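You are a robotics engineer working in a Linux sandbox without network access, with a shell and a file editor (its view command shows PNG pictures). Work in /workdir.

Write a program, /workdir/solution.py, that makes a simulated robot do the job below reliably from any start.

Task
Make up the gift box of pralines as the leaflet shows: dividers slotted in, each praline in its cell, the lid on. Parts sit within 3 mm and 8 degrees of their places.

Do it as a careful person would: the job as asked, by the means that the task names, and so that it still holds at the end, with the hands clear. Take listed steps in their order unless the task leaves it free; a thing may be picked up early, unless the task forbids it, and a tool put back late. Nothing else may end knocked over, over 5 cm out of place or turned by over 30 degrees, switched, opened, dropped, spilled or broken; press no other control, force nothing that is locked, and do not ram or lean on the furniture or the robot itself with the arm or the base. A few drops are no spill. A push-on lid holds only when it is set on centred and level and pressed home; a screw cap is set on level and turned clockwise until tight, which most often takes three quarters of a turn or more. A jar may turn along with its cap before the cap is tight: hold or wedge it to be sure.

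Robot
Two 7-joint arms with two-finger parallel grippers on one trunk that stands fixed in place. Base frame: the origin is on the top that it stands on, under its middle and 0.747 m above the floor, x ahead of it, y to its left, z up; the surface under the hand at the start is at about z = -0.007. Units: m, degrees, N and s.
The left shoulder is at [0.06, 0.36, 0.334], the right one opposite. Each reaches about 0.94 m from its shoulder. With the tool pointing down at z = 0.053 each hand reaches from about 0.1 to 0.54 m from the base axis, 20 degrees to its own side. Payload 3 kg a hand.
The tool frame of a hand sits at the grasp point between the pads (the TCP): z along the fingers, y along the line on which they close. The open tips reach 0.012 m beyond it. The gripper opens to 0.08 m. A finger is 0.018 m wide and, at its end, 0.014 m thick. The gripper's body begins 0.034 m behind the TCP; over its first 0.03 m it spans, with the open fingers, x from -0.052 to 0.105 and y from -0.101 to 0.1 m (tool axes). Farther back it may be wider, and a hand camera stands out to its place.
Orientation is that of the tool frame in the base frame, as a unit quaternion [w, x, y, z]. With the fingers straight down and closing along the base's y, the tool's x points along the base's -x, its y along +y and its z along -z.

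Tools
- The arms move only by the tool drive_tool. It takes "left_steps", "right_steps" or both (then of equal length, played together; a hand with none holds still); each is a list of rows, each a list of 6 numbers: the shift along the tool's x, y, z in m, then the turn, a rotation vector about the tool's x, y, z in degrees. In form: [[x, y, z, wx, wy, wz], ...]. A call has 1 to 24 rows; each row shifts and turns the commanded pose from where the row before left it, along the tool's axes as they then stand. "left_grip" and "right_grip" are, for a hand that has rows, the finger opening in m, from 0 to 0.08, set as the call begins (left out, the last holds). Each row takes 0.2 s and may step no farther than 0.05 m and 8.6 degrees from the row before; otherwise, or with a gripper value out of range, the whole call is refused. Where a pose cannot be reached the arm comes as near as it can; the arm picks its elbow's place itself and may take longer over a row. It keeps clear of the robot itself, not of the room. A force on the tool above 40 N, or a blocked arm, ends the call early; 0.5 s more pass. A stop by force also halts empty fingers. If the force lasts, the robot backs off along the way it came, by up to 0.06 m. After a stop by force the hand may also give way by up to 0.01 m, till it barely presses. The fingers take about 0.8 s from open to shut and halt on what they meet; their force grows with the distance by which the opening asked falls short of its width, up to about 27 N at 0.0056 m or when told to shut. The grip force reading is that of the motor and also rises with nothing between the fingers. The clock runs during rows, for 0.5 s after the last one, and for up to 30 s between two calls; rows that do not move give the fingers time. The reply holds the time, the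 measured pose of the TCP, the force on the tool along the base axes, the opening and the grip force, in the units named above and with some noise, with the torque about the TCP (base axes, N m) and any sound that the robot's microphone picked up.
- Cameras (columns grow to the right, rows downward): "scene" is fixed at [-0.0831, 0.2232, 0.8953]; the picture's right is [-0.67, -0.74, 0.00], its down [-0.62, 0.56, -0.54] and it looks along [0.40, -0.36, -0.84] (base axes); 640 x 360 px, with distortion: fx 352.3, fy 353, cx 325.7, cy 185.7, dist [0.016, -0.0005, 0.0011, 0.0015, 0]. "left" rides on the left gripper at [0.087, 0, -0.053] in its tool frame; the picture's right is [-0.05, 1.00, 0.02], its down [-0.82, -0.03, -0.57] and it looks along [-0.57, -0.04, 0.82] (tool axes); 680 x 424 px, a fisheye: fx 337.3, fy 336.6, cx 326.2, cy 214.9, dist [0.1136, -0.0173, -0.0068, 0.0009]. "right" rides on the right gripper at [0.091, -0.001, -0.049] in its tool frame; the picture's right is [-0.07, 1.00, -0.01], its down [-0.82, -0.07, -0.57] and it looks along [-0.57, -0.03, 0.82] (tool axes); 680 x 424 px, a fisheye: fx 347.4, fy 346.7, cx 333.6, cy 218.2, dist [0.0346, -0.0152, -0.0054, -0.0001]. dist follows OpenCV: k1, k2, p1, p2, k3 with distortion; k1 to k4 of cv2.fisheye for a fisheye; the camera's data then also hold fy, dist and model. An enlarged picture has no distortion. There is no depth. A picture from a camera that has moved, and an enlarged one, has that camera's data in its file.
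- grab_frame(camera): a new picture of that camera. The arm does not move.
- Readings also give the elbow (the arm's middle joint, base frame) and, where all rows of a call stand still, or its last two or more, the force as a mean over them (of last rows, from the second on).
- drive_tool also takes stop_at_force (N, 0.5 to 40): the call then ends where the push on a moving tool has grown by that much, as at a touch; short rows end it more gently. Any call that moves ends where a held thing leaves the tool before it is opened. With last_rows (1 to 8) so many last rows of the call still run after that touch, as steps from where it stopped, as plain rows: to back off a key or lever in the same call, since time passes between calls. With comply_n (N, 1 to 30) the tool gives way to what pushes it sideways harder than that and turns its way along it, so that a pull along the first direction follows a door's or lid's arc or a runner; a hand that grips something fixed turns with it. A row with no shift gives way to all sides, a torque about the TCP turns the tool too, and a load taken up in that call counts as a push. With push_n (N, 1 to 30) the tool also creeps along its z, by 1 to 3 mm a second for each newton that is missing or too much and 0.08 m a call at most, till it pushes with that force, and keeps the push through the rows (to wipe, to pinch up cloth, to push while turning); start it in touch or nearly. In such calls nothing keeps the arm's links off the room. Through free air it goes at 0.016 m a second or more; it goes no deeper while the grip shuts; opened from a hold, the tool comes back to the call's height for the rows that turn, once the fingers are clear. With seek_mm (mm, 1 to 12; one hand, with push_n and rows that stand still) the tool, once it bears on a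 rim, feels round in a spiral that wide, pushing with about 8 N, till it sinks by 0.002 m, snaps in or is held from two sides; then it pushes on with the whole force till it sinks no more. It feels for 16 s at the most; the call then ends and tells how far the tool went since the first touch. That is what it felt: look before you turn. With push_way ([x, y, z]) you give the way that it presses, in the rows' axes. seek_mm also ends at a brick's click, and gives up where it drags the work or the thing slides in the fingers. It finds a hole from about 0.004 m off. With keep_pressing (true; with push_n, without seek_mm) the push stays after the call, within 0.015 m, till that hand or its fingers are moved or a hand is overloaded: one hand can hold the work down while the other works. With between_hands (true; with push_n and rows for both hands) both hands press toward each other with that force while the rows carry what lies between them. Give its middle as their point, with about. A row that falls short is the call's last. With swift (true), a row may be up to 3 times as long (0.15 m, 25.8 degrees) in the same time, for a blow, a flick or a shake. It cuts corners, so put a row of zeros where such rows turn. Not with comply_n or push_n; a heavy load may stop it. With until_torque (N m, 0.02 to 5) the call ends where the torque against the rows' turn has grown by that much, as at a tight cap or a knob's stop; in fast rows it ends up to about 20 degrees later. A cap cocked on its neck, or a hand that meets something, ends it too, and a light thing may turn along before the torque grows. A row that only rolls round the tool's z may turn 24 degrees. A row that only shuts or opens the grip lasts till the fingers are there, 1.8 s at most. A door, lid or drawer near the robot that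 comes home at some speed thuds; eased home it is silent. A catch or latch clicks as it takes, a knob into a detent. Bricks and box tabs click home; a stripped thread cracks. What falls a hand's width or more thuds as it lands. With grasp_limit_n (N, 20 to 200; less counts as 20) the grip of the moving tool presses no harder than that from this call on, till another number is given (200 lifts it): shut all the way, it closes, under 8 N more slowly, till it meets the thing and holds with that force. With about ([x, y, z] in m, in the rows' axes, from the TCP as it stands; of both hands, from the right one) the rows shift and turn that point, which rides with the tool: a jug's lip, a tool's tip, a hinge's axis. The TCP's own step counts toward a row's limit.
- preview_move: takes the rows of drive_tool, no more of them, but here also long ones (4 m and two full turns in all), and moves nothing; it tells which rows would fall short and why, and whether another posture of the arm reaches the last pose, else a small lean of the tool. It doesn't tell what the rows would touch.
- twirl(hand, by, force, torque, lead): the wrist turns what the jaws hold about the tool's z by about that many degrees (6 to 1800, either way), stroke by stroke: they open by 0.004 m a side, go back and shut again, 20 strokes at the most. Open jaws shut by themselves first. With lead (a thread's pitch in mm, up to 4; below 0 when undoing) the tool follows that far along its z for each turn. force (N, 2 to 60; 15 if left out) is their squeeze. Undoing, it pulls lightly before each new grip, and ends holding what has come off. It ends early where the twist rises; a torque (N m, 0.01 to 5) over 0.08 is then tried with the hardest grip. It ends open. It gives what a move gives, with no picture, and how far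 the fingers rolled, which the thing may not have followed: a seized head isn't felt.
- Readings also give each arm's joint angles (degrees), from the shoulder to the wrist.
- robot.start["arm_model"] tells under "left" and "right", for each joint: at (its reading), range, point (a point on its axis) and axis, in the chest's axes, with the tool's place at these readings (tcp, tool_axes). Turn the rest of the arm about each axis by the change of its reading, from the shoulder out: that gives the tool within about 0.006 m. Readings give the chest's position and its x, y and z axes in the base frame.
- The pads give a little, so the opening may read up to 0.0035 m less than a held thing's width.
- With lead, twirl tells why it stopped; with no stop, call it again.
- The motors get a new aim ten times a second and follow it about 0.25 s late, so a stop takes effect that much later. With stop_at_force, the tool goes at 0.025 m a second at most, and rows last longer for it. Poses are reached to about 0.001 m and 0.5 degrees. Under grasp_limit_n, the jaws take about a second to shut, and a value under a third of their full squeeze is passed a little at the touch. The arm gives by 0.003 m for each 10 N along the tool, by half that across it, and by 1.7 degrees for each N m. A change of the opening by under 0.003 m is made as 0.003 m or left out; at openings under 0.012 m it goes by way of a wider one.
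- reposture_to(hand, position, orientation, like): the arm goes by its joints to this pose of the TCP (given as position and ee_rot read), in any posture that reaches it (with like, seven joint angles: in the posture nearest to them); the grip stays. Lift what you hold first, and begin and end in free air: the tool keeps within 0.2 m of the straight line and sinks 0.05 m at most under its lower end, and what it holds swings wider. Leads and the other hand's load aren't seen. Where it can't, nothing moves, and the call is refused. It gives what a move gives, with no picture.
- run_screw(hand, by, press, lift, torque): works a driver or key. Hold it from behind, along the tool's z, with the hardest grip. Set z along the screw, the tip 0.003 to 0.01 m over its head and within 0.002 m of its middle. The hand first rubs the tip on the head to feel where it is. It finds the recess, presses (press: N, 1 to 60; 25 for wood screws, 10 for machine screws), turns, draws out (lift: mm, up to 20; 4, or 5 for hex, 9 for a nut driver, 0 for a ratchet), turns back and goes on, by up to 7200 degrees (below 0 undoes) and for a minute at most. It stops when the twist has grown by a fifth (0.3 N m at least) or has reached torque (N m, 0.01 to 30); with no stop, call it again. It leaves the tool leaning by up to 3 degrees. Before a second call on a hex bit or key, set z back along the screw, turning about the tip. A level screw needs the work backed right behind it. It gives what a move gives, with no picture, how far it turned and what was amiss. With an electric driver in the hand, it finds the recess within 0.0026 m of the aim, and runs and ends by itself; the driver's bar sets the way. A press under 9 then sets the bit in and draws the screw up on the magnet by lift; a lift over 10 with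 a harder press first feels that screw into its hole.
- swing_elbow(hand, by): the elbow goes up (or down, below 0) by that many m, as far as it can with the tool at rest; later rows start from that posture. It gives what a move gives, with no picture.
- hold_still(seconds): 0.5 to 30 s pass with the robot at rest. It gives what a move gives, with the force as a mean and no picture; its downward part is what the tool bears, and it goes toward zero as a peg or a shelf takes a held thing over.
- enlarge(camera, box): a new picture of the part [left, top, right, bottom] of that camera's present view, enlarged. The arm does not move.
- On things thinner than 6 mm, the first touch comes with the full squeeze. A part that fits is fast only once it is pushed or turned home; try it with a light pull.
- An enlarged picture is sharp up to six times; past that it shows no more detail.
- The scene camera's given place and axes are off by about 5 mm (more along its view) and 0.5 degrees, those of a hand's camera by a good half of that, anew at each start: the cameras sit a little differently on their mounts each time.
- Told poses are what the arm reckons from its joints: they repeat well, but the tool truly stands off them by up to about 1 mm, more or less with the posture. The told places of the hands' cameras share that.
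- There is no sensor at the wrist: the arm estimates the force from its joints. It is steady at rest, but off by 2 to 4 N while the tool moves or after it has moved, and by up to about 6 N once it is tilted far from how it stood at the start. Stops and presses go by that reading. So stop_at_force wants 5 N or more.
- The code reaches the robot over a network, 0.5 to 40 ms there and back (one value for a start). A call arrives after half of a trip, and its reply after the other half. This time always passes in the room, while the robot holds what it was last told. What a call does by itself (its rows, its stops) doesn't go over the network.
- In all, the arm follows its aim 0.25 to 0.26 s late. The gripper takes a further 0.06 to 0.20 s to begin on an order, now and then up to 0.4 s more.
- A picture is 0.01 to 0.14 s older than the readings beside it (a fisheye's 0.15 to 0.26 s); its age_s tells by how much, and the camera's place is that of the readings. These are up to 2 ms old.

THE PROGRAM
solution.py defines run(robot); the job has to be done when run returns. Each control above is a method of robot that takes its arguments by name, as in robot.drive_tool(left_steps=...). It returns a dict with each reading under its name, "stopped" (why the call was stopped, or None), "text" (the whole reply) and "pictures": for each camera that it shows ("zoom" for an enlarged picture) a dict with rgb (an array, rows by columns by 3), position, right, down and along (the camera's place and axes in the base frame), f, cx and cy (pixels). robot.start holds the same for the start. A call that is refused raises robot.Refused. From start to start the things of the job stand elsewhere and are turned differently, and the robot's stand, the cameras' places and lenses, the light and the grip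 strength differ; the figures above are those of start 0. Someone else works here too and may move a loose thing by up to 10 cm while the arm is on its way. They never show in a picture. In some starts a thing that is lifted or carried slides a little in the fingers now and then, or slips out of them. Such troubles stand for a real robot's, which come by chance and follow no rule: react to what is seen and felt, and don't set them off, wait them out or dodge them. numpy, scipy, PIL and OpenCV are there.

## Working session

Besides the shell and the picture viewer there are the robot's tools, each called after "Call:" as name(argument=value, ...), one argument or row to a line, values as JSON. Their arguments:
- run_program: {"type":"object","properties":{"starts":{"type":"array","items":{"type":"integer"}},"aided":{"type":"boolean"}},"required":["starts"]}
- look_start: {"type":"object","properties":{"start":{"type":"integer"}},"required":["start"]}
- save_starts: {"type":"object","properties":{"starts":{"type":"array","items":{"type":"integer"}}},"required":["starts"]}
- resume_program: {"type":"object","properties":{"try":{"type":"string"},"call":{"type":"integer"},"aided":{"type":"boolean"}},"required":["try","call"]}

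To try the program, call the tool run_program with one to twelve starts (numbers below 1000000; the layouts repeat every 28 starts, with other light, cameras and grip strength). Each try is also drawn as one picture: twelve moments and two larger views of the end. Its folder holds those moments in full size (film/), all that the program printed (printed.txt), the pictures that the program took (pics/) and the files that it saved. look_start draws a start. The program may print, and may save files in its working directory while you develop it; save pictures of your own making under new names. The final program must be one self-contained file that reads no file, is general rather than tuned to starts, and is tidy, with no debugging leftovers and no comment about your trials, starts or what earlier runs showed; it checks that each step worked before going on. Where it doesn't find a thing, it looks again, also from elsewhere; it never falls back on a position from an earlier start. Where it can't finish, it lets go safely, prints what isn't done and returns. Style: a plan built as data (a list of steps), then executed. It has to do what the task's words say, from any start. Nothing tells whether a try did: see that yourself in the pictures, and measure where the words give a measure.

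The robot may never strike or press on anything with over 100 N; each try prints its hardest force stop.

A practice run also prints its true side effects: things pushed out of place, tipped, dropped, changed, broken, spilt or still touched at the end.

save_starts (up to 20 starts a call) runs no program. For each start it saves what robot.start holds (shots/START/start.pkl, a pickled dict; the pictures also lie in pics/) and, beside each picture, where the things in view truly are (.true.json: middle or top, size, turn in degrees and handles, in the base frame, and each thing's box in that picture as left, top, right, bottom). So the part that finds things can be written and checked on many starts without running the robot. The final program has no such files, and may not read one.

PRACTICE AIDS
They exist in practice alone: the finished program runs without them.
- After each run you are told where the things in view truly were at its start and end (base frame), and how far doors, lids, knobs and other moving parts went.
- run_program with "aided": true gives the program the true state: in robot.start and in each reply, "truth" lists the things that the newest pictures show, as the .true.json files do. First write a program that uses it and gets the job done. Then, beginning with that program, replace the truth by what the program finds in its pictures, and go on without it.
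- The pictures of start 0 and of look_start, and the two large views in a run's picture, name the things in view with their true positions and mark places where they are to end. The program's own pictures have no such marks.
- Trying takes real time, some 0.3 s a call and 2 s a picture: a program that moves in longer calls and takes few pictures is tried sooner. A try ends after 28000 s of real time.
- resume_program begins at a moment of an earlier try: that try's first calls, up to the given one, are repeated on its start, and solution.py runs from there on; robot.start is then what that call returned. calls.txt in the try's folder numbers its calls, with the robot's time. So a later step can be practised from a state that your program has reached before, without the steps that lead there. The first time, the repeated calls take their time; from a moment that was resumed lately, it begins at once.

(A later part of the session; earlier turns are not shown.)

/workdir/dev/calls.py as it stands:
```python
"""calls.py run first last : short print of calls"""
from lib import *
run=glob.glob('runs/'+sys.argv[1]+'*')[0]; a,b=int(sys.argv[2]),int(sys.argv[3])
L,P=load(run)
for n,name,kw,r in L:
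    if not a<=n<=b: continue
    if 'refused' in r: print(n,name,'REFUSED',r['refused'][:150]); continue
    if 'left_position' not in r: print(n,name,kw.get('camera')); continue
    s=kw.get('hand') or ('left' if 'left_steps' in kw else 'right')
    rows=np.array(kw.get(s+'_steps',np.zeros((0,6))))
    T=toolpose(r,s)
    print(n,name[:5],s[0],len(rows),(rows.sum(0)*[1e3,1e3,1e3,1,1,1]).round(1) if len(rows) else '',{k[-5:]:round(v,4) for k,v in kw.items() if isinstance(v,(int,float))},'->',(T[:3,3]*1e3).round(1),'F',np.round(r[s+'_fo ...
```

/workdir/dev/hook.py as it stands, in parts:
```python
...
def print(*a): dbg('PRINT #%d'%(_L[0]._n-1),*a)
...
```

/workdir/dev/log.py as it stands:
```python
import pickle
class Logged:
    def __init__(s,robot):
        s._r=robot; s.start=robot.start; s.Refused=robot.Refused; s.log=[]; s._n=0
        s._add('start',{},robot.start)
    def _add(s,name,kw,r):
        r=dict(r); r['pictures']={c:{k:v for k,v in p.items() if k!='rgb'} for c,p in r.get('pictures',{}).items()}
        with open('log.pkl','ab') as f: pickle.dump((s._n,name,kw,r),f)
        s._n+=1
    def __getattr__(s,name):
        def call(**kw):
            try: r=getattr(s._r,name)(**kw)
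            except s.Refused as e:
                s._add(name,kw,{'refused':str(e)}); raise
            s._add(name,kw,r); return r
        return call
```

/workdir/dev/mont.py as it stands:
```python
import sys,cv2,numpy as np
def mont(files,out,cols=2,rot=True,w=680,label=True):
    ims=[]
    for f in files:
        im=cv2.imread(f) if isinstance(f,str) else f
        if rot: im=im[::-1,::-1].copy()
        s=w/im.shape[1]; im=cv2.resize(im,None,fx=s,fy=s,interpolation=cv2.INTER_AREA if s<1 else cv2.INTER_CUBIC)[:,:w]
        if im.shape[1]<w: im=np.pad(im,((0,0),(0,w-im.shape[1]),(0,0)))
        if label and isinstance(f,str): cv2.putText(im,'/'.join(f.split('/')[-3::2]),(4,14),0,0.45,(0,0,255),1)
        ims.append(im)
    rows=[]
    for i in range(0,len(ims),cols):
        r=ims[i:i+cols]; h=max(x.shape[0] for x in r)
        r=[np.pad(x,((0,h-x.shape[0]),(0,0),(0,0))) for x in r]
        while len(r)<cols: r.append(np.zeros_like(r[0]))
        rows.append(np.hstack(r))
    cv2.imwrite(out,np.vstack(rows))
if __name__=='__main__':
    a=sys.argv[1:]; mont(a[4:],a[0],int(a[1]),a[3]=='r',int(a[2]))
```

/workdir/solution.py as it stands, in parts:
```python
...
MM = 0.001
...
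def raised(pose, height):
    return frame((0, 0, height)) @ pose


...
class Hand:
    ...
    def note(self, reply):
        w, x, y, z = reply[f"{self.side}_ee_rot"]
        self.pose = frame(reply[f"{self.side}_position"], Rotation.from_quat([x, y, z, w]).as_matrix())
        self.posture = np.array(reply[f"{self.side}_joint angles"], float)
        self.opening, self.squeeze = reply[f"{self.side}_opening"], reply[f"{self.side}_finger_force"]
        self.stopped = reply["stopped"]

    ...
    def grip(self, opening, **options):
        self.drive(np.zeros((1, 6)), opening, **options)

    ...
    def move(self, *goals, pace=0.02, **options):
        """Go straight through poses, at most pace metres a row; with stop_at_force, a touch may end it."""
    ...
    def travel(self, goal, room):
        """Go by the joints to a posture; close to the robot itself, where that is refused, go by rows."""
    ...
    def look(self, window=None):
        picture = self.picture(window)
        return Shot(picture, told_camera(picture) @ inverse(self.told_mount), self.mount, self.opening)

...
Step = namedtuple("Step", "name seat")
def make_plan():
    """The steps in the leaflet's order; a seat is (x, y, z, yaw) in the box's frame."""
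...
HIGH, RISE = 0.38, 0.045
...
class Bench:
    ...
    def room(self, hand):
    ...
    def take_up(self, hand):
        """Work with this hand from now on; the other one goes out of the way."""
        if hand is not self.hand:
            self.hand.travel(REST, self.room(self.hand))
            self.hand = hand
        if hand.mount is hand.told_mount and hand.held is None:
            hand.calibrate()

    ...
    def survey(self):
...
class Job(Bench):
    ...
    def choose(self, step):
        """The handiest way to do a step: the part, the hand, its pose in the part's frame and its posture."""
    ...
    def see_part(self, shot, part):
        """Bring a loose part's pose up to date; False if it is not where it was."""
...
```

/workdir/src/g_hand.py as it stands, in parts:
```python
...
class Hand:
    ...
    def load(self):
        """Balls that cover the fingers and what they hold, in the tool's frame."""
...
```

```bash
cd /workdir; for f in runs/022*/grip.txt; do echo $f; cat $f | cut -c1-130; done | head -c 3500; python dev/calls.py 026_start18 574 581 | cut -c1-170; python dev/calls.py 026_start5 395 402 | cut -c1-170
```

```text
runs/022_start1/grip.txt
whi r w24.6 M4,-2.0/4 M4,-2.0/4 M4,-2.0/4 M4,-2.0/4
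whi l w24.6 (-0.5/0) E7,-2.7/8 (-0.6/0) E8,-2.8/7 (-0.6/0) E8,-2.8/8 (-0.6/0) E8,-2.8/8
dar l w24.6 M4,-1.8/4 M4,-2.0/4 M4,-2.0/4 M4,-2.0/4
dar l w24.6 (-1.0/1) E6,-2.5/6 (-0.5/0) E7,-2.7/8 (-0.6/0) E8,-2.8/8 (-0.6/0) E8,-2.8/8
pis l w24.6 M7,-1.1/7 M16,-1.3/8 M5,-1.0/6 M8,-1.1/7
pis l w24.6 (-0.6/2) E13,-1.6/13 (-0.5/0) E12,-1.6/12 (-0.5/1) E12,-1.6/12 (-0.5/0) E12,-1.6/12
che r w24.6 M4,-2.0/4 M5,-2.0/5 M5,-2.0/4 M4,-2.0/4
che l w24.6 (-0.6/0) E8,-2.8/8 (-0.6/0) E8,-2.8/8 (-0.8/1) E6,-2.3/5 (-0.5/0) E5,-2.3/4
ora l w24.6 M13,-7.1/21
ora r w24.6 (-1.0/1) E6,-2.5/5 (-0.5/0) E5,-2.3/5 (-0.3/0) E3,-2.8/4 (-0.8/0) E5,-2.7/5
mil l w24.6 M16,-3.0/0
mil l w24.6 (-0.8/1) E5,-2.5/6 (-0.5/0) E8,-2.7/7 (-0.6/0) E8,-2.8/8 (-0.6/1) E8,-2.8/8
runs/022_start9/grip.txt
whi l w25.2 M3,-1.5/4 M22,-2.2/0
whi l w25.2 (-0.2/0) E9,-2.5/9 (-0.2/0) E13,-2.2/8 (-0.2/0) E9,-2.5/9 (-0.2/0) E9,-2.5/10
dar l w25.2 M12,-5.0/23
dar l w25.2 (-0.2/0) E9,-2.5/9 (-0.6/0) E8,-2.2/8 (-0.2/0) E10,-2.5/9 (-0.2/0) E9,-2.5/9
pis l w25.2 M9,-1.2/9 M9,-1.2/9 M9,-1.2/9 M9,-1.2/9
pis l w25.2 (-0.6/2) E14,-1.5/15 (-0.2/0) E14,-1.5/13 (-0.2/0) E14,-1.5/13 (-0.2/0) E14,-1.5/14
che l w25.2 M21,-2.5/0
che l w25.2 (-0.2/1) E8,-2.2/8 (-0.2/0) E9,-2.5/9 (-0.6/1) E8,-2.5/8 (-0.2/0) E7,-2.2/8
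ora l w25.2 M30,-2.5/1
ora l w25.2 (-0.2/0) E6,-2.2/7 (-0.2/0) E9,-2.5/8 (-0.6/1) E8,-2.5/8 (-0.2/1) E7,-2.5/8
mil l w25.2 M0,-2.5/0 M0,-2.5/0 M0,-2.5/0 M0,-2.5/0
mil l w25.2 (-0.2/1) E10,-2.5/11 (-0.2/1) E13,-2.2/7 (-0.2/0) E8,-2.5/8 (-0.2/0) E8,-2.2/8
574 grab_frame right
575 drive r 3 [-5.5  1.7 24.5  0.  -0.  -0. ] {} -> [ 389.6 -397.4   44.4] F [1. 2. 1.] o 0.0343  
576 grab_frame right
577 drive r 5 [-4.2  0.4 19.4 -0.   0.   0. ] {'force': 7} -> [ 389.8 -396.5   24.5] F [-0.  2.  1.] o 0.0343  
578 drive r 1 [0. 0. 0. 0. 0. 0.] {'_grip': 0.0286} -> [ 389.8 -396.5   24.4] F [-0.  2.  1.] o 0.0284  
579 drive r 1 [0. 0. 0. 0. 0. 0.] {'_grip': 0.025} -> [ 389.8 -396.5   24.4] F [-0.  2.  1.] o 0.0254  
580 drive r 1 [0. 0. 0. 0. 0. 0.] {'_grip': 0.022} -> [ 389.8 -396.5   24.5] F [-0.  2.  2.] o 0.0168 stopped in row 1 (right hand): the held thing left the tool; 
581 hold_ r 0  {'conds': 0.5} -> [ 389.8 -396.5   24.4] F [-0.  2.  2.] o 0.0221  
395 grab_frame right
396 drive r 3 [-0.7 -1.4 25.   0.  -0.   0. ] {} -> [ 427.7 -368.2   44.7] F [-1.  1.  2.] o 0.0348  
397 grab_frame right
398 drive r 5 [ 0.2  0.1 19.4 -0.   0.  -0. ] {'force': 7} -> [ 428.3 -368.2   25.6] F [-1.  1.  1.] o 0.0348  
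399 drive r 1 [0. 0. 0. 0. 0. 0.] {'_grip': 0.0291} -> [ 428.2 -368.2   25.5] F [-1.  1.  1.] o 0.0287  
400 drive r 1 [0. 0. 0. 0. 0. 0.] {'_grip': 0.0255} -> [ 428.2 -368.2   25.5] F [-1.  1.  1.] o 0.0258  
401 drive r 1 [0. 0. 0. 0. 0. 0.] {'_grip': 0.0225} -> [ 428.2 -368.2   25.5] F [-1.  1.  2.] o 0.0188 stopped in row 1 (right hand): the held thing left the tool; 
402 hold_ r 0  {'conds': 0.5} -> [ 428.2 -368.2   25.5] F [-1.  1.  1.] o 0.0226  
```

```bash
cd /workdir; cat > dev/x.py <<'E'
from lib import *
for run,w in (('runs/021_start9',25.2),('runs/021_start1',24.6)):
    L,P=load(run); line=''
    for n,name,kw,r in L:
        for s in ('left','right'):
            if s+'_grip' in kw and kw[s+'_grip']<.04:
                a=kw[s+'_grip']*1e3-w
                line+=(' |' if a>6 else ' %.1f%s>%.1f/%.0f'%(a,'L%d'%kw['grasp_limit_n'] if 'grasp_limit_n' in kw else '',r[s+'_opening']*1e3-w,r[s+'_finger_force']))+('x%d'%len(kw[s+'_steps']) if len(kw[s+'_steps'])>1 else '')
        if name=='reposture_to' and len(line)>8: print(line); line=''
E
python dev/x.py | head -c 4500
```

```text
 | 2.5>2.3/0 -0.9>-1.8/6 | 5.0>5.2/0 1.5>1.0/0 -2.0>-5.4/22 | |
 -2.5>-3.1/0 | 4.3>4.2/0 0.8>1.0/0 -2.7>-2.8/0 | 5.0>5.2/0 1.5>1.0/0 -2.0>-1.8/0 | 2.5>2.0/0 -0.9>-0.9/0 | 3.0>3.0/0 -0.5>-0.9/0 -4.0>-4.4/6 | |
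 4.3>4.6/0 0.8>0.4/0 -2.7>-3.4/29 | |
 2.5>2.3/0 -0.9>-1.8/5 | 5.0>5.2/0 1.5>1.0/0 -2.0>-5.4/22 | |
 -2.5>-2.8/1 | 4.3>4.2/0 0.8>1.0/0 -2.7>-2.8/0 | 5.0>5.2/0 1.5>1.4/0 -2.0>-1.8/0 | 2.5>2.3/0 -0.9>-0.6/0 | 3.0>3.3/0 -0.5>-0.6/0 -4.0>-6.0/0 | |
 | 2.5>2.0/0 -0.9>-1.8/31 | |
 -2.5>-1.2/5 | 4.3>3.9/0 0.8>0.7/0 -2.7>-1.2/6 | 5.0>4.9/0 1.5>1.7/0 -2.0>-0.9/4 | 2.5>3.0/0 -0.9>-0.9/1 | 3.0>3.3/0 -0.5>-0.6/1 -4.0>-1.8/14 | |
 4.3>4.2/0 0.8>0.4/0 -2.7>-2.2/13 | |
 2.5>2.3/0 -0.9>-0.6/0 | 5.0>4.6/0 1.5>1.4/0 -2.0>-1.5/3 | 4.3>4.6/0 0.8>0.4/0 -2.7>-4.1/27 | |
 -2.5>-1.5/3 | 4.3>4.2/0 0.8>0.4/0 -2.7>-2.2/6 | 5.0>4.9/0 1.5>1.0/0 -2.0>-5.0/1 | 2.5>2.3/0 -0.9>-0.6/0 | 3.0>3.3/0 -0.5>-0.6/0 -4.0>-4.7/6 | |
 | 2.5>2.1/0 -0.9>-0.6/1 | 5.0>5.3/0 1.5>1.2/0 -2.0>-2.5/7 | 4.3>4.5/0 0.8>0.6/0 -2.7>-1.6/4 | -2.5>-1.8/4 | 3.0>3.3/0 -0.5>-0.6/0 -4.0>-2.8/7 |
 | -2.5>-1.6/3 | 4.3>4.3/0 0.8>1.2/0 -2.7>-1.8/3 | 5.0>5.2/0 1.5>1.2/0 -2.0>-1.3/2 | 2.5>2.8/0 -0.9>-1.0/2 | 3.0>2.9/0 -0.5>0.1/0 -4.0>-2.7/9 |
 | | 2.5>2.1/0 -0.9>-0.6/1 | 5.0>5.3/0 1.5>1.2/0 -2.0>-7.1/20 | |
 -2.5>-1.8/4 | 4.3>4.1/0 0.8>1.1/0 -2.7>-1.8/4 | 5.0>5.2/0 1.5>2.1/0 -2.0>-1.5/2 | 2.5>2.6/0 -0.9>-2.2/5 | 3.0>2.9/0 -0.5>-0.1/0 -4.0>-2.5/7 | |
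 4.3>4.5/0 0.8>0.6/0 -2.7>-1.6/3 | -2.5>-1.8/3 | 2.5>2.1/0 -0.9>-0.6/1 | 5.0>5.3/0 1.5>1.2/0 -2.0>-2.5/6 | 3.0>2.4/0 -0.5>-0.5/0 -4.0>-2.7/7 | |
 2.5>2.3/0 -0.9>-0.6/0 | 5.0>5.3/0 1.5>1.4/0 -2.0>-2.3/39 |
 | -2.5>-1.1/6 | 4.3>4.8/0 0.8>0.7/0 -2.7>-1.5/8 | 5.0>4.6/0 1.5>1.6/0 -2.0>-1.1/5 | 2.5>2.8/0 -0.9>-0.6/2 | 3.0>3.3/0 -0.5>-0.5/1 -4.0>-1.6/12 | |
 4.3>4.5/0 0.8>0.4/0 -2.7>-1.8/4 | -2.5>-1.8/4 | 2.5>2.1/0 -0.9>-0.6/0 | 5.0>5.3/0 1.5>1.2/0 -2.0>-7.3/18 | |
 2.5>2.3/0 -0.9>-0.6/0 | 5.0>5.3/0 1.5>1.2/0 -2.0>-2.3/6 | 4.3>4.6/0 0.8>0.6/0 -2.7>-8.1/18 | |
 -2.5>-3.9/34 | |
```

```bash
cd /workdir; cat > dev/probe_grip3.py <<'E'

def run(robot):
    robot=Logged(robot); job=Job(robot); job.survey(); out=open('grip.txt','w')
    protos=[(3,-.7,-3.7),(3,-.55,-3.6),(3,-.7,-2.7),(4,.5,-1.5),(-.7,),(-.7,-1.3),(-1.2,),(-1.2,-3.2),(4,.5,-2.5),(4,.5,-3.5),(-.7,-4.7),(1.5,-.5)]
    step=Step('pistachio',make_plan()[10].seat)
    part,hand,grasp,posture=job.choose(step); job.take_up(hand); g=part.kind.gape*job.scale; w=part.kind.width*job.scale
    hand.grip(g); hand.travel(posture,job.room(hand))
    def series(tag,count):
        for i in range(count):
            for k,p in enumerate(protos):
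                rec=[]
                for d in p:
                    t0=T[0]; r=robot.drive_tool(**{hand.side+'_steps':[[0.]*6],hand.side+'_grip':w+d*MM}); hand.note(r); T[0]=r['t']
                    rec.append((round((hand.opening-w)*1e3,1),hand.squeeze,round(T[0]-t0,2)))
                print(repr((tag,p,rec)),file=out,flush=True)
                T[0]=robot.drive_tool(**{hand.side+'_steps':[[0.]*6],hand.side+'_grip':g})['t']
    T=[0]
    series('air',6)
    for rise in (RISE,.02):
        hand.move(raised(part.pose@grasp,rise)); job.see_part(hand.look(),part)
    hand.move(part.pose@grasp,pace=.005,stop_at_force=7)
    series('pis',30)
E
cat src/*.py dev/log.py dev/probe_grip3.py > solution.py
```

```text
(no output)
```

Call:
run_program(
  starts=[9,1],
  aided=true,
)

```text
start 9: the program ran to its end; ended at 1787 s after 1490 calls; force stops 0; side effects: none; picture: runs/027_start9/film.png
truly, at the start (base frame, m): long praline box middle [0.282, 0.018, 0.002], turned -170.0 degrees; long gold divider middle [0.328, 0.24, 0.007], turned -84.0 degrees; short gold divider middle [0.249, 0.31, 0.007], turned -84.0 degrees; short gold divider middle [0.253, 0.272, 0.007], turned -84.0 degrees; short gold divider middle [0.256, 0.233, 0.007], turned -84.0 degrees; short gold divider middle [0.26, 0.195, 0.007], turned -84.0 degrees; short gold divider middle [0.264, 0.157, 0.007], turned -84.0 degrees; dark praline middle [0.234, -0.144, 0.01], turned 165.0 degrees; white praline middle [0.344, -0.272, 0.01], turned 165.0 degrees; cherry praline middle [0.245, -0.328, 0.01], turned -41.0 degrees; pistachio praline middle [0.343, -0.324, 0.01], turned -162.0 degrees; milk praline middle [0.288, -0.32, 0.01], turned 61.0 degrees;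 orange praline middle [0.242, -0.277, 0.01], turned 104.0 degrees; dark praline middle [0.335, -0.147, 0.01], turned 96.0 degrees; white praline middle [0.283, -0.256, 0.01], turned 32.0 degrees; cherry praline middle [0.321, -0.231, 0.01], turned 16.0 degrees
truly, at the end (base frame, m): long praline box middle [0.282, 0.018, 0.002], turned -170.0 degrees; long gold divider middle [0.328, 0.24, 0.007], turned -84.0 degrees; short gold divider middle [0.249, 0.31, 0.007], turned -84.0 degrees; short gold divider middle [0.253, 0.272, 0.007], turned -84.0 degrees; short gold divider middle [0.256, 0.233, 0.007], turned -84.0 degrees; short gold divider middle [0.26, 0.195, 0.007], turned -84.0 degrees; short gold divider middle [0.264, 0.157, 0.007], turned -84.0 degrees; dark praline middle [0.234, -0.144, 0.01], turned 165.0 degrees; white praline middle [0.344, -0.272, 0.01], turned 165.0 degrees; cherry praline middle [0.246, -0.329, 0.01], turned -41.0 degrees; pistachio praline middle [0.344, -0.322, 0.01], turned -158.0 degrees; milk praline middle [0.288, -0.32, 0.01], turned 61.0 degrees; orange praline middle [0.243, -0.277, 0.01], turned 104.0 degrees; dark praline middle [0.335, -0.147, 0.01], turned 96.0 degrees; white praline middle [0.283, -0.256, 0.01], turned 32.0 degrees; cherry praline middle [0.321, -0.231, 0.01], turned 16.0 degrees

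start 1: the program ran to its end; ended at 1685 s after 1490 calls; force stops 0; side effects: none; picture: runs/027_start1/film.png
truly, at the start (base frame, m): long praline box middle [0.322, 0.211, 0.007], turned -14.0 degrees; long gold divider middle [0.369, 0.438, 0.013], turned -117.0 degrees; short gold divider middle [0.341, 0.537, 0.013], turned -117.0 degrees; short gold divider middle [0.323, 0.504, 0.013], turned -117.0 degrees; short gold divider middle [0.306, 0.47, 0.013], turned -117.0 degrees; short gold divider middle [0.289, 0.437, 0.013], turned -117.0 degrees; short gold divider middle [0.272, 0.403, 0.013], turned -117.0 degrees; dark praline middle [0.156, -0.102, 0.016], turned 83.0 degrees; white praline middle [0.134, -0.193, 0.016], turned 57.0 degrees; cherry praline middle [0.295, -0.208, 0.016], turned -122.0 degrees; pistachio praline middle [0.161, -0.164, 0.016], turned -88.0 degrees; milk praline middle [0.208, -0.147, 0.016], turned -120.0 degrees; orange praline middle [0.296, -0.073, 0.016], turned 118.0 degrees; dark praline middle [0.199, -0.191, 0.016], turned -96.0 degrees; white praline middle [0.241, -0.098, 0.016], turned 61.0 degrees; cherry praline middle [0.236, -0.039, 0.016], turned 101.0 degrees
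truly, at the end (base frame, m): long praline box middle [0.322, 0.211, 0.007], turned -14.0 degrees; long gold divider middle [0.369, 0.438, 0.013], turned -117.0 degrees; short gold divider middle [0.341, 0.537, 0.013], turned -117.0 degrees; short gold divider middle [0.323, 0.504, 0.013], turned -117.0 degrees; short gold divider middle [0.306, 0.47, 0.013], turned -117.0 degrees; short gold divider middle [0.289, 0.437, 0.013], turned -117.0 degrees; short gold divider middle [0.272, 0.403, 0.013], turned -117.0 degrees; dark praline middle [0.156, -0.102, 0.016], turned 83.0 degrees; white praline middle [0.134, -0.193, 0.016], turned 57.0 degrees; cherry praline middle [0.295, -0.208, 0.016], turned -122.0 degrees; pistachio praline middle [0.161, -0.164, 0.016], turned -88.0 degrees; milk praline middle [0.208, -0.147, 0.016], turned -120.0 degrees; orange praline middle [0.296, -0.073, 0.016], turned 118.0 degrees; dark praline middle [0.199, -0.191, 0.016], turned -96.0 degrees; white praline middle [0.257, -0.124, 0.016], turned 62.0 degrees; cherry praline middle [0.236, -0.039, 0.016], turned 101.0 degrees
```

```bash
cd /workdir; cat > dev/x.py <<'E'
import sys,collections
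for s in (9,1):
    R=[eval(l.replace('np.float64','')) for l in open(f'runs/{sys.argv[1]}_start{s}/grip.txt')]
    print('start',s)
    for key in dict.fromkeys((r[0],r[1]) for r in R):
        rs=[r[2][-1] for r in R if (r[0],r[1])==key]
        if key[0]=='air': print(' air',key[1],[r[0] for r in rs]); continue
        c=collections.Counter(round(r[1]/2)*2 if r[1]>3 else round(r[1]) for r in rs)
        print(' ',key[1],dict(sorted(c.items())))
E
python dev/x.py 027 | head -c 4000
```

```text
start 9
 air (3, -0.7, -3.7) [-3.4, -3.4, -3.4, -3.4, -3.4, -3.4]
 air (3, -0.55, -3.6) [-3.4, -3.4, -3.4, -3.4, -3.4, -3.4]
 air (3, -0.7, -2.7) [-3.4, -3.4, -3.4, -3.4, -3.4, -3.4]
 air (4, 0.5, -1.5) [-2.5, -2.5, -2.5, -2.5, -2.5, -2.5]
 air (-0.7,) [-0.6, -0.6, -0.6, -0.6, -0.6, -0.6]
 air (-0.7, -1.3) [-0.6, -0.6, -0.6, -0.6, -0.6, -0.6]
 air (-1.2,) [-1.5, -1.5, -1.5, -1.5, -1.5, -1.5]
 air (-1.2, -3.2) [-1.5, -1.5, -1.5, -1.5, -1.5, -1.5]
 air (4, 0.5, -2.5) [-2.5, -2.5, -2.5, -2.5, -2.5, -2.5]
 air (4, 0.5, -3.5) [-3.4, -3.4, -3.4, -3.4, -3.4, -3.4]
 air (-0.7, -4.7) [-4.7, -4.7, -4.7, -4.7, -4.7, -4.7]
 air (1.5, -0.5) [-1.5, -1.5, -1.5, -1.5, -1.5, -1.5]
  (3, -0.7, -3.7) {12: 10, 14: 20}
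  (3, -0.55, -3.6) {12: 14, 14: 16}
  (3, -0.7, -2.7) {6: 1, 8: 7, 10: 22}
  (4, 0.5, -1.5) {4: 27, 6: 3}
  (-0.7,) {1: 17, 2: 13}
  (-0.7, -1.3) {0: 1, 2: 8, 3: 5, 4: 2, 28: 1, 30: 10, 32: 3}
  (-1.2,) {8: 10, 28: 1, 30: 17, 32: 2}
  (-1.2, -3.2) {8: 1, 10: 26, 12: 3}
  (4, 0.5, -2.5) {4: 2, 6: 2, 8: 22, 10: 4}
  (4, 0.5, -3.5) {12: 29, 14: 1}
  (-0.7, -4.7) {16: 3, 18: 15, 20: 12}
  (1.5, -0.5) {0: 29, 3: 1}
start 1
 air (3, -0.7, -3.7) [-3.9, -3.9, -3.9, -3.9, -3.9, -3.9]
 air (3, -0.55, -3.6) [-3.9, -3.9, -3.9, -3.9, -3.9, -3.9]
 air (3, -0.7, -2.7) [-3.9, -3.9, -3.9, -3.9, -3.9, -3.9]
 air (4, 0.5, -1.5) [0.1, 0.1, 0.1, 0.1, 0.1, 0.1]
 air (-0.7,) [-1.0, -1.0, -1.0, -1.0, -1.0, -1.0]
 air (-0.7, -1.3) [-1.0, -1.0, -1.0, -1.0, -1.0, -1.0]
 air (-1.2,) [-1.0, -1.0, -1.0, -1.0, -1.0, -1.0]
 air (-1.2, -3.2) [-3.9, -3.9, -3.9, -3.9, -3.9, -3.9]
 air (4, 0.5, -2.5) [-2.8, -2.8, -2.8, -2.8, -2.8, -2.8]
 air (4, 0.5, -3.5) [-3.9, -3.9, -3.9, -3.9, -3.9, -3.9]
 air (-0.7, -4.7) [-4.9, -4.9, -4.9, -4.9, -4.9, -4.9]
 air (1.5, -0.5) [1.1, 1.1, 1.1, 1.1, 1.1, 1.1]
  (3, -0.7, -3.7) {12: 23, 14: 7}
  (3, -0.55, -3.6) {12: 30}
  (3, -0.7, -2.7) {8: 15, 10: 14, 12: 1}
  (4, 0.5, -1.5) {4: 7, 6: 23}
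  (-0.7,) {1: 10, 2: 20}
  (-0.7, -1.3) {2: 2, 3: 8, 4: 6, 36: 5, 38: 9}
  (-1.2,) {2: 12, 3: 1, 4: 5, 8: 1, 10: 1, 36: 2, 38: 8}
  (-1.2, -3.2) {8: 3, 10: 21, 12: 6}
  (4, 0.5, -2.5) {4: 2, 6: 27, 8: 1}
  (4, 0.5, -3.5) {8: 3, 10: 9, 12: 18}
  (-0.7, -4.7) {14: 1, 16: 23, 18: 6}
  (1.5, -0.5) {0: 1, 3: 2, 4: 27}
```

```bash
cd /workdir; cat > dev/x.py <<'E'
import sys,collections,numpy as np
for s in (9,1):
    R=[eval(l.replace('np.float64','')) for l in open(f'runs/{sys.argv[1]}_start{s}/grip.txt')]
    print('start',s)
    for key in dict.fromkeys((r[0],r[1]) for r in R):
        rs=np.array([r[2][-1] for r in R if (r[0],r[1])==key])
        if key[0]=='air': continue
        air=np.array([r[2][-1] for r in R if (r[0],r[1])==('air',key[1])])
        if key[1] in ((-1.2,),(-.7,-1.3)): print(' ',key[1],' '.join('%.1f/%.0f/%.2f'%tuple(r) for r in rs[:22]))
        else: print(' ',key[1],'o',np.unique(rs[:,0]),'t',np.percentile(rs[:,2],[0,50,100]),'air t',np.median(air[:,2]))
    print(' '.join('%.0f>%.0f'%(r[2][0][1],r[2][1][1]) for r in R if r[0]=='pis' and r[1]==(-1.2,-3.2)))
E
python dev/x.py 027 | head -c 4000
```

```text
start 9
  (3, -0.7, -3.7) o [-1.8 -1.5] t [0.7 0.9 1.3] air t 1.2
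  (3, -0.55, -3.6) o [-1.8 -1.5] t [0.9 0.9 1.4] air t 1.2
  (3, -0.7, -2.7) o [-1.5 -1.2] t [0.7  0.95 1.5 ] air t 1.2
  (4, 0.5, -1.5) o [-1.2 -0.9] t [1.2 1.2 1.3] air t 0.95
  (-0.7,) o [-0.6] t [0.9 0.9 1.1] air t 0.9
  (-0.7, -1.3) -2.2/31/1.50 -2.2/31/1.40 -2.2/31/1.40 -0.6/2/1.40 -2.2/31/1.40 -0.6/2/1.50 -2.2/30/1.40 -0.9/3/1.20 8.4/0/1.50 -2.2/31/1.30 -2.2/31/1.20 -0.9/3/1.40 -0.9/2/1.40 -0.9/2/1.50 -0.6/2/1.50 -0.6/2/1.50 -2.2/30/1.50 -0.6/3/1.50 -2.2/30/1.50 -0.9/3/1.40 -0.9/3/1.40 -0.9/3/0.90
  (-1.2,) -2.2/30/1.10 -2.2/30/0.90 -2.2/31/1.10 -2.2/30/0.90 -2.2/31/1.10 -2.2/30/1.00 -1.2/8/0.90 -2.2/30/1.10 -1.2/8/0.90 -2.2/30/1.00 -2.2/30/1.20 -2.2/31/1.10 -2.2/30/1.10 -2.2/31/1.10 -2.2/31/1.10 -1.8/31/0.90 -2.2/30/1.10 -2.2/31/1.10 -1.2/8/1.10 -1.2/8/1.10 -2.2/30/1.00 -1.2/8/1.10
  (-1.2, -3.2) o [-1.5] t [0.7 1.2 1.3] air t 0.7
  (4, 0.5, -2.5) o [-1.5 -1.2] t [1.2 1.2 1.3] air t 1.2
  (4, 0.5, -3.5) o [-1.5] t [0.7 1.1 1.7] air t 1.2
  (-0.7, -4.7) o [-1.8 -1.5] t [0.7 0.9 1.4] air t 0.95
  (1.5, -0.5) o [-0.9  1.   1.4] t [0.7 0.7 1.2] air t 1.2
8>10 30>10 31>9 7>11 31>9 8>10 2>11 31>10 2>11 8>10 8>10 8>10 31>9 31>10 30>9 8>10 8>10 8>10 2>11 2>10 8>10 2>10 8>10 8>10 2>11 2>11 2>10 2>12 2>11 30>9
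start 1
  (3, -0.7, -3.7) o [-1.6 -1.5 -1.3] t [0.7 0.9 1.4] air t 1.25
  (3, -0.55, -3.6) o [-1.6 -1.5 -1.3] t [0.9 0.9 1.3] air t 1.25
  (3, -0.7, -2.7) o [-1.5 -1.3 -1.1] t [0.7 0.9 1. ] air t 1.2
  (4, 0.5, -1.5) o [-1.1 -1.  -0.8] t [1.2 1.2 1.3] air t 0.7
  (-0.7,) o [-0.6 -0.5] t [0.9 0.9 1.1] air t 0.9
  (-0.7, -1.3) -0.8/3/0.90 -1.0/4/1.50 -0.8/2/0.90 -2.2/37/1.40 -2.2/36/0.70 -0.8/3/1.40 -0.6/3/1.40 -0.8/4/1.50 -2.0/38/1.00 -0.6/3/1.40 -0.6/3/0.90 -2.2/37/1.40 -2.2/37/1.50 -2.3/36/1.40 -0.6/3/1.40 -2.2/37/1.40 -2.2/37/1.40 -0.8/2/1.50 -0.8/3/1.50 -2.2/37/1.10 -2.2/38/1.00 -0.6/3/1.40
  (-1.2,) -2.2/37/1.10 -2.2/37/1.20 -1.5/8/1.20 -0.6/2/1.00 -0.6/2/1.00 -2.2/38/1.10 -0.8/3/0.90 -2.0/38/1.20 -2.0/38/1.10 -0.6/4/0.90 -0.6/4/0.90 -0.6/2/0.90 -0.6/2/0.90 -0.6/2/1.00 -0.6/4/1.00 -0.6/2/0.90 -0.6/2/0.90 -1.5/9/0.90 -2.2/38/0.90 -0.6/2/1.00 -0.6/2/1.00 -0.8/4/1.00
  (-1.2, -3.2) o [-1.5 -1.3 -1.1] t [0.8 1.  1.3] air t 1.2
  (4, 0.5, -2.5) o [-1.1 -1.  -0.8] t [0.7 1.2 1.3] air t 1.2
  (4, 0.5, -3.5) o [-1.5 -1.3 -1.1] t [0.7 1.2 1.3] air t 1.25
  (-0.7, -4.7) o [-1.6 -1.5] t [0.8 0.9 1.5] air t 1.3
  (1.5, -0.5) o [-1.  -0.8 -0.6  1.2] t [0.7  1.25 1.3 ] air t 0.75
3>9 2>10 2>10 3>10 4>10 2>10 39>12 38>11 38>12 4>11 4>11 4>11 4>11 9>8 4>10 4>10 4>10 2>10 2>9 4>10 4>10 38>12 37>11 37>8 2>10 3>11 36>8 4>10 3>10 4>11
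```

```bash
cd /workdir; cat > dev/probe_grip4.py <<'E'

def run(robot):
    robot=Logged(robot); job=Job(robot); job.survey(); out=open('grip.txt','w')
    protos=[(3,-.5,-4.4),(4,.5,-2.1),(1.,-4.4),(4,0,-2.6)]
    steps=[s for s in make_plan()[6:18] if s.name!='pistachio']
    for i,step in enumerate(steps):
        try:
            part,hand,grasp,posture=job.choose(step); job.take_up(hand); g=part.kind.gape*job.scale; w=part.kind.width*job.scale
            hand.grip(g); hand.travel(posture,job.room(hand))
            for rise in (RISE,.02):
                hand.move(raised(part.pose@grasp,rise)); job.see_part(hand.look(),part)
            hand.move(part.pose@grasp,pace=.005,stop_at_force=7)
            p=protos[(i+int(job.scale*1e4))%4]
            for k in range(26):
                rec=[]
                for d in p:
                    hand.grip(w+d*MM); rec.append((round((hand.opening-w)*1e3,1),hand.squeeze))
                print(repr((i,step.name,hand.side,p,rec)),file=out,flush=True)
                f=hand.squeeze; st=hand.stopped
                hand.grip(g)
                if f>16 or st: break
            hand.move(raised(hand.aim,RISE)); part.name='x'
        except Setback as e: pass
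E
cat src/*.py dev/log.py dev/probe_grip4.py > solution.py
```

```text
(no output)
```

Call:
run_program(
  starts=[5,18,13],
  aided=true,
)

```text
start 5: the program ran to its end; ended at 1039 s after 964 calls; force stops 0; side effects: pb praline0 broken; pb praline2 broken; pb praline5 broken; pb praline11 broken; picture: runs/028_start5/film.png
truly, at the start (base frame, m): long praline box middle [0.308, -0.118, 0.003], turned -137.0 degrees; long gold divider middle [0.233, 0.187, 0.009], turned -57.0 degrees; short gold divider middle [0.126, 0.213, 0.008], turned -57.0 degrees; short gold divider middle [0.148, 0.179, 0.008], turned -57.0 degrees; short gold divider middle [0.17, 0.146, 0.008], turned -57.0 degrees; short gold divider middle [0.192, 0.113, 0.008], turned -57.0 degrees; short gold divider middle [0.214, 0.079, 0.008], turned -57.0 degrees; dark praline middle [0.33, -0.42, 0.011], turned 135.0 degrees; white praline middle [0.418, -0.506, 0.011], turned 94.0 degrees; cherry praline middle [0.427, -0.37, 0.011], turned 163.0 degrees; pistachio praline middle [0.394, -0.296, 0.011], turned -20.0 degrees; milk praline middle [0.363, -0.5, 0.011], turned -117.0 degrees; orange praline middle [0.482, -0.361, 0.011], turned 34.0 degrees; dark praline middle [0.46, -0.307, 0.011], turned -51.0 degrees; white praline middle [0.469, -0.469, 0.011], turned -34.0 degrees; cherry praline middle [0.402, -0.413, 0.011], turned 53.0 degrees
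truly, at the end (base frame, m): long praline box middle [0.308, -0.118, 0.003], turned -137.0 degrees; long gold divider middle [0.233, 0.187, 0.009], turned -57.0 degrees; short gold divider middle [0.126, 0.213, 0.008], turned -57.0 degrees; short gold divider middle [0.148, 0.179, 0.008], turned -57.0 degrees; short gold divider middle [0.17, 0.146, 0.008], turned -57.0 degrees; short gold divider middle [0.192, 0.113, 0.008], turned -57.0 degrees; short gold divider middle [0.214, 0.079, 0.008], turned -57.0 degrees; dark praline middle [0.33, -0.42, 0.011], turned 136.0 degrees; white praline middle [0.419, -0.507, 0.011], turned 93.0 degrees; cherry praline middle [0.428, -0.37, 0.011], turned 163.0 degrees; pistachio praline middle [0.394, -0.296, 0.011], turned -20.0 degrees; milk praline middle [0.362, -0.5, 0.011], turned -117.0 degrees; orange praline middle [0.482, -0.361, 0.011], turned 34.0 degrees; dark praline middle [0.461, -0.308, 0.011], turned -51.0 degrees; white praline middle [0.47, -0.469, 0.011], turned -33.0 degrees; cherry praline middle [0.402, -0.412, 0.011], turned 53.0 degrees

start 18: the program ran to its end; ended at 945 s after 864 calls; force stops 0; side effects: pb praline4 broken; picture: runs/028_start18/film.png
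truly, at the start (base frame, m): long praline box middle [0.181, -0.101, 0.001], turned -2.0 degrees; long gold divider middle [0.23, 0.172, 0.007], turned -88.0 degrees; short gold divider middle [0.155, 0.209, 0.007], turned -88.0 degrees; short gold divider middle [0.157, 0.17, 0.007], turned -88.0 degrees; short gold divider middle [0.158, 0.131, 0.007], turned -88.0 degrees; short gold divider middle [0.16, 0.092, 0.007], turned -88.0 degrees; dark praline middle [0.403, -0.231, 0.009], turned 1.0 degrees; white praline middle [0.331, -0.294, 0.009], turned -51.0 degrees; cherry praline middle [0.444, -0.403, 0.009], turned 36.0 degrees; pistachio praline middle [0.35, -0.231, 0.009], turned -126.0 degrees; milk praline middle [0.465, -0.364, 0.009], turned 1.0 degrees; orange praline middle [0.372, -0.311, 0.009], turned -172.0 degrees; dark praline middle [0.451, -0.317, 0.009], turned 6.0 degrees; white praline middle [0.333, -0.348, 0.009], turned 3.0 degrees; cherry praline middle [0.414, -0.351, 0.009], turned 138.0 degrees; pistachio praline middle [0.316, -0.437, 0.009], turned 3.0 degrees
truly, at the end (base frame, m): long praline box middle [0.181, -0.101, 0.001], turned -2.0 degrees; long gold divider middle [0.23, 0.172, 0.007], turned -88.0 degrees; short gold divider middle [0.155, 0.209, 0.007], turned -88.0 degrees; short gold divider middle [0.157, 0.17, 0.007], turned -88.0 degrees; short gold divider middle [0.158, 0.131, 0.007], turned -88.0 degrees; short gold divider middle [0.16, 0.092, 0.007], turned -88.0 degrees; dark praline middle [0.403, -0.231, 0.009], turned 1.0 degrees; white praline middle [0.331, -0.294, 0.009], turned -51.0 degrees; cherry praline middle [0.444, -0.403, 0.009], turned 37.0 degrees; pistachio praline middle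 [0.35, -0.231, 0.009], turned -126.0 degrees; milk praline middle [0.464, -0.364, 0.009], turned 5.0 degrees; orange praline middle [0.405, -0.271, 0.009], turned -171.0 degrees; dark praline middle [0.452, -0.318, 0.009], turned 9.0 degrees; white praline middle [0.333, -0.348, 0.009], turned 4.0 degrees; cherry praline middle [0.414, -0.351, 0.009], turned 138.0 degrees; pistachio praline middle [0.316, -0.437, 0.009], turned 3.0 degrees

start 13: the program ran to its end; ended at 1074 s after 1039 calls; force stops 0; side effects: none; picture: runs/028_start13/film.png
truly, at the start (base frame, m): long praline box middle [0.218, 0.16, 0.007], turned -48.0 degrees; long gold divider middle [0.465, 0.434, 0.012], turned -100.0 degrees; short gold divider middle [0.41, 0.519, 0.012], turned -100.0 degrees; short gold divider middle [0.403, 0.483, 0.012], turned -100.0 degrees; short gold divider middle [0.397, 0.446, 0.012], turned -100.0 degrees; short gold divider middle [0.39, 0.41, 0.012], turned -100.0 degrees; short gold divider middle [0.384, 0.374, 0.012], turned -100.0 degrees; dark praline middle [0.174, -0.203, 0.015], turned -36.0 degrees; white praline middle [0.063, -0.163, 0.015], turned 123.0 degrees; cherry praline middle [0.147, -0.237, 0.015], turned -123.0 degrees; pistachio praline middle [0.238, -0.074, 0.015], turned -16.0 degrees; milk praline middle [0.105, -0.166, 0.015], turned -7.0 degrees; orange praline middle [0.084, -0.086, 0.015], turned -137.0 degrees; dark praline middle [0.14, -0.127, 0.015], turned -37.0 degrees; white praline middle [0.167, -0.075, 0.015], turned -155.0 degrees; cherry praline middle [0.049, -0.214, 0.015], turned 20.0 degrees
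truly, at the end (base frame, m): long praline box middle [0.218, 0.16, 0.007], turned -48.0 degrees; long gold divider middle [0.465, 0.434, 0.012], turned -100.0 degrees; short gold divider middle [0.41, 0.519, 0.012], turned -100.0 degrees; short gold divider middle [0.403, 0.483, 0.012], turned -100.0 degrees; short gold divider middle [0.397, 0.446, 0.012], turned -100.0 degrees; short gold divider middle [0.39, 0.41, 0.012], turned -100.0 degrees; short gold divider middle [0.384, 0.374, 0.012], turned -100.0 degrees; dark praline middle [0.174, -0.203, 0.015], turned -34.0 degrees; white praline middle [0.061, -0.161, 0.015], turned 126.0 degrees; cherry praline middle [0.147, -0.237, 0.015], turned -123.0 degrees; pistachio praline middle [0.238, -0.074, 0.015], turned -16.0 degrees; milk praline middle [0.106, -0.167, 0.015], turned -6.0 degrees; orange praline middle [0.084, -0.086, 0.015], turned -137.0 degrees; dark praline middle [0.14, -0.128, 0.015], turned -42.0 degrees; white praline middle [0.167, -0.075, 0.015], turned -155.0 degrees; cherry praline middle [0.049, -0.214, 0.015], turned 21.0 degrees
```

```bash
cd /workdir; cat > dev/x.py <<'E'
import sys,collections,numpy as np,glob
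for f in glob.glob(f'runs/{sys.argv[1]}_start*/grip.txt'):
    R=[eval(l.replace('np.float64','')) for l in open(f)]
    print(f)
    for key in sorted(dict.fromkeys(r[:4] for r in R),key=lambda k:k[3]):
        rs=np.array([r[4][-1] for r in R if r[:4]==key])
        print(' ',key[1][:3],key[2][0],key[3],'n',len(rs),'o',np.percentile(rs[:,0],[0,50,100]).round(1),'F',np.percentile(rs[:,1],[0,50,100]).round(0),'last',rs[-1])
E
python dev/x.py 028 | head -c 4000
```

```text
runs/028_start5/grip.txt
  dar r (1.0, -4.4) n 26 o [-2.9 -2.8 -2.6] F [7. 8. 9.] last [-2.6  8.9]
  ora r (1.0, -4.4) n 24 o [-4.1 -3.2 -2.9] F [ 2.  8. 10.] last [-4.1  2.4]
  whi r (3, -0.5, -4.4) n 26 o [-3.2 -3.2 -2.9] F [7. 8. 9.] last [-3.2  8. ]
  che r (3, -0.5, -4.4) n 26 o [-4.6 -3.5 -2.9] F [ 0.  6. 13.] last [-4.6  0. ]
  mil r (3, -0.5, -4.4) n 26 o [-2.9 -2.9 -2.6] F [7. 8. 9.] last [-2.9  7.9]
  dar r (4, 0, -2.6) n 19 o [-3.5 -1.7 -1.7] F [2. 3. 5.] last [-3.5  2.1]
  ora r (4, 0, -2.6) n 18 o [-6.7 -1.8 -1.7] F [ 3.  4. 17.] last [-6.7 17.1]
  whi r (4, 0.5, -2.1) n 26 o [-1.7 -1.7 -1.5] F [3. 3. 4.] last [-1.7  2.9]
  che r (4, 0.5, -2.1) n 26 o [-1.7 -1.7 -1.5] F [2. 3. 4.] last [-1.7  3.4]
  mil r (4, 0.5, -2.1) n 3 o [-2. -2. -2.] F [3. 3. 4.] last [-2.   3.5]
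runs/028_start18/grip.txt
  whi l (1.0, -4.4) n 26 o [-2.8 -2.8 -2.5] F [7. 9. 9.] last [-2.8  9.1]
  che r (1.0, -4.4) n 26 o [-3.8 -3.5 -2.8] F [ 4.  5. 10.] last [-3.5  3.9]
  mil r (1.0, -4.4) n 26 o [-4.5 -3.2 -2.8] F [ 0.  6. 13.] last [-4.5  0. ]
  dar r (3, -0.5, -4.4) n 26 o [-3.8 -3.8 -3.8] F [0. 0. 0.] last [-3.8  0. ]
  ora r (3, -0.5, -4.4) n 26 o [-4.5 -4.5 -4.5] F [0. 0. 0.] last [-4.5  0. ]
  dar r (4, 0, -2.6) n 26 o [-2.2 -2.2 -1.8] F [3. 5. 5.] last [-1.8  4.6]
  ora l (4, 0, -2.6) n 26 o [-1.8 -1.8 -1.8] F [4. 5. 5.] last [-1.8  4.1]
  whi l (4, 0.5, -2.1) n 1 o [-1.8 -1.8 -1.8] F [4. 4. 4.] last [-1.8  3.7]
  che l (4, 0.5, -2.1) n 1 o [-1.8 -1.8 -1.8] F [4. 4. 4.] last [-1.8  4. ]
  mil r (4, 0.5, -2.1) n 2 o [-2.2 -2.  -1.8] F [3. 3. 3.] last [-2.2  3.4]
runs/028_start13/grip.txt
  whi l (1.0, -4.4) n 26 o [-2.3 -2.1 -2.1] F [4. 5. 6.] last [-2.3  5.5]
  che l (1.0, -4.4) n 26 o [-2.3 -2.1 -2. ] F [5. 6. 7.] last [-2.3  6.3]
  mil r (1.0, -4.4) n 26 o [-2.3 -2.1 -2.1] F [5. 5. 6.] last [-2.3  4.9]
  dar l (3, -0.5, -4.4) n 26 o [-2.5 -2.3 -2.1] F [5. 5. 7.] last [-2.5  6.8]
  ora r (3, -0.5, -4.4) n 26 o [-2.4 -2.4 -2.3] F [6. 7. 8.] last [-2.3  7.5]
  dar l (4, 0, -2.6) n 26 o [-1.8 -1.6 -1.4] F [2. 3. 4.] last [-1.8  3.4]
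  whi r (4, 0.5, -2.1) n 26 o [-1.6 -1.3 -1.3] F [2. 2. 3.] last [-1.3  2.2]
  che l (4, 0.5, -2.1) n 26 o [-1.4 -1.3 -1.3] F [2. 2. 3.] last [-1.3  2.6]
  mil l (4, 0.5, -2.1) n 26 o [-1.6 -1.5 -1.3] F [2. 2. 3.] last [-1.6  2.3]
```

```bash
cd /workdir; cat > dev/x.py <<'E'
import sys,collections,numpy as np,glob
for s,keys in ((5,[('ora',-4.4),('che',-4.4),('dar',-2.6),('ora',-2.6)]),(18,[('che',-4.4),('mil',-4.4),('dar',-4.4)])):
    R=[eval(l.replace('np.float64','')) for l in open(f'runs/028_start{s}/grip.txt')]
    for nm,d in keys:
        rs=[r[4][-1] for r in R if r[1][:3]==nm and r[3][-1]==d]
        print(s,nm,d,' '.join('%.1f/%.0f'%(-r[0],r[1]) for r in rs[:24 if nm!='dar' or s==5 else 3]))
    print([r[4] for r in R if r[1][:3]=='dar' and r[3][-1]==-4.4][:2])
from lib import *
for s in (5,18):
    L,P=load(f'runs/028_start{s}')
    for n,name,kw,r in L:
        if r.get('stopped'): print(s,n,r['stopped'][:70],round(kw.get('left_grip',kw.get('right_grip',0))*1e3,1))
E
python dev/x.py | head -c 3000
```

```text
5 ora -4.4 3.2/10 2.9/9 2.9/10 2.9/9 3.2/6 3.5/8 3.2/8 3.2/8 3.5/8 3.2/8 3.5/8 3.2/8 3.5/7 3.5/8 3.5/9 3.2/8 3.2/7 3.2/6 3.2/7 3.5/7 3.5/8 2.9/5 2.9/6 4.1/2
5 che -4.4 2.9/9 2.9/7 2.9/6 3.2/8 3.2/6 3.5/6 3.2/6 3.2/6 3.2/8 3.5/7 3.2/6 3.5/9 2.9/5 3.5/7 3.2/7 3.5/7 3.5/8 3.5/13 3.2/5 3.5/8 3.8/2 4.1/2 4.6/0 4.6/0
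5 dar -2.6 1.7/3 1.7/3 1.7/3 1.7/3 1.7/3 1.7/3 2.3/5 2.0/4 1.7/3 2.3/5 1.7/3 1.7/3 1.7/3 1.7/3 2.0/5 2.0/4 1.7/3 2.3/5 3.5/2
5 ora -2.6 2.0/5 2.0/6 1.7/4 1.7/4 2.0/5 1.7/4 2.0/6 1.7/4 1.7/4 2.0/5 1.7/4 1.7/3 2.0/5 1.7/4 2.0/6 1.7/4 2.3/12 6.7/17
[[(1.2, 0.3), (-2.9, 7.8)], [(1.2, 0.0), (-2.9, 8.8)]]
18 che -4.4 3.2/10 2.8/7 3.2/8 3.2/10 2.8/7 3.2/8 3.5/10 3.8/6 3.5/5 3.5/5 3.5/5 3.5/5 3.5/4 3.5/5 3.5/5 3.5/4 3.5/5 3.5/4 3.5/5 3.5/4 3.5/5 3.5/5 3.5/4 3.5/5
18 mil -4.4 2.8/6 2.8/7 3.2/9 2.8/5 3.2/8 2.8/5 3.2/8 2.8/5 3.2/8 2.8/6 3.2/8 2.8/6 3.2/8 2.8/6 3.2/8 2.8/6 3.2/8 3.8/13 4.5/12 4.5/0 4.5/0 4.5/0 4.5/0 4.5/0
18 dar -4.4 3.8/0 3.8/0 3.8/0
[[(3.1, 0.1), (-0.8, 0.0), (-3.8, 0.1)], [(3.1, 0.2), (-0.8, 0.0), (-3.8, 0.1)]]
5 436 stopped in row 1 (right hand): the held thing left the tool; the comma 23.5
5 745 stopped in row 1 (right hand): the held thing left the tool; the comma 21.7
5 829 stopped in row 1 (right hand): the held thing left the tool; the comma 23.5
5 962 stopped in row 1 (right hand): the held thing left the tool; the comma 24.0
18 77 stopped in row 1 (left hand): the held thing left the tool; the comman 23.5
18 297 stopped in row 4 (right hand): the force on the tool changed by as muc 0.0
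18 421 stopped in row 1 (left hand): the held thing left the tool; the comman 23.5
18 774 stopped in row 1 (right hand): the held thing left the tool; the comma 23.5
```

```bash
cd /workdir; python - <<'E'
import re
s=open('dev/probe_grip4.py').read()
s=s.replace("protos=[(3,-.5,-4.4),(4,.5,-2.1),(1.,-4.4),(4,0,-2.6)]","protos=[(4,.5,9),(3.2,-.3,9),(.2,9)]*3+[(4.3,.8,-2.7)]")
s=s.replace("p=protos[(i+int(job.scale*1e4))%4]","p=protos[i]")
s=s.replace("hand.grip(w+d*MM)","hand.grip(w+d*MM if d!=9 else hand.opening-2.4*MM)").replace("if f>16 or st: break","if f>14 or f<.5 and k>3: break").replace("range(26)","range(24)")
open('dev/probe_grip4.py','w').write(s)
E
cat src/*.py dev/log.py dev/probe_grip4.py > solution.py
```

```text
(no output)
```

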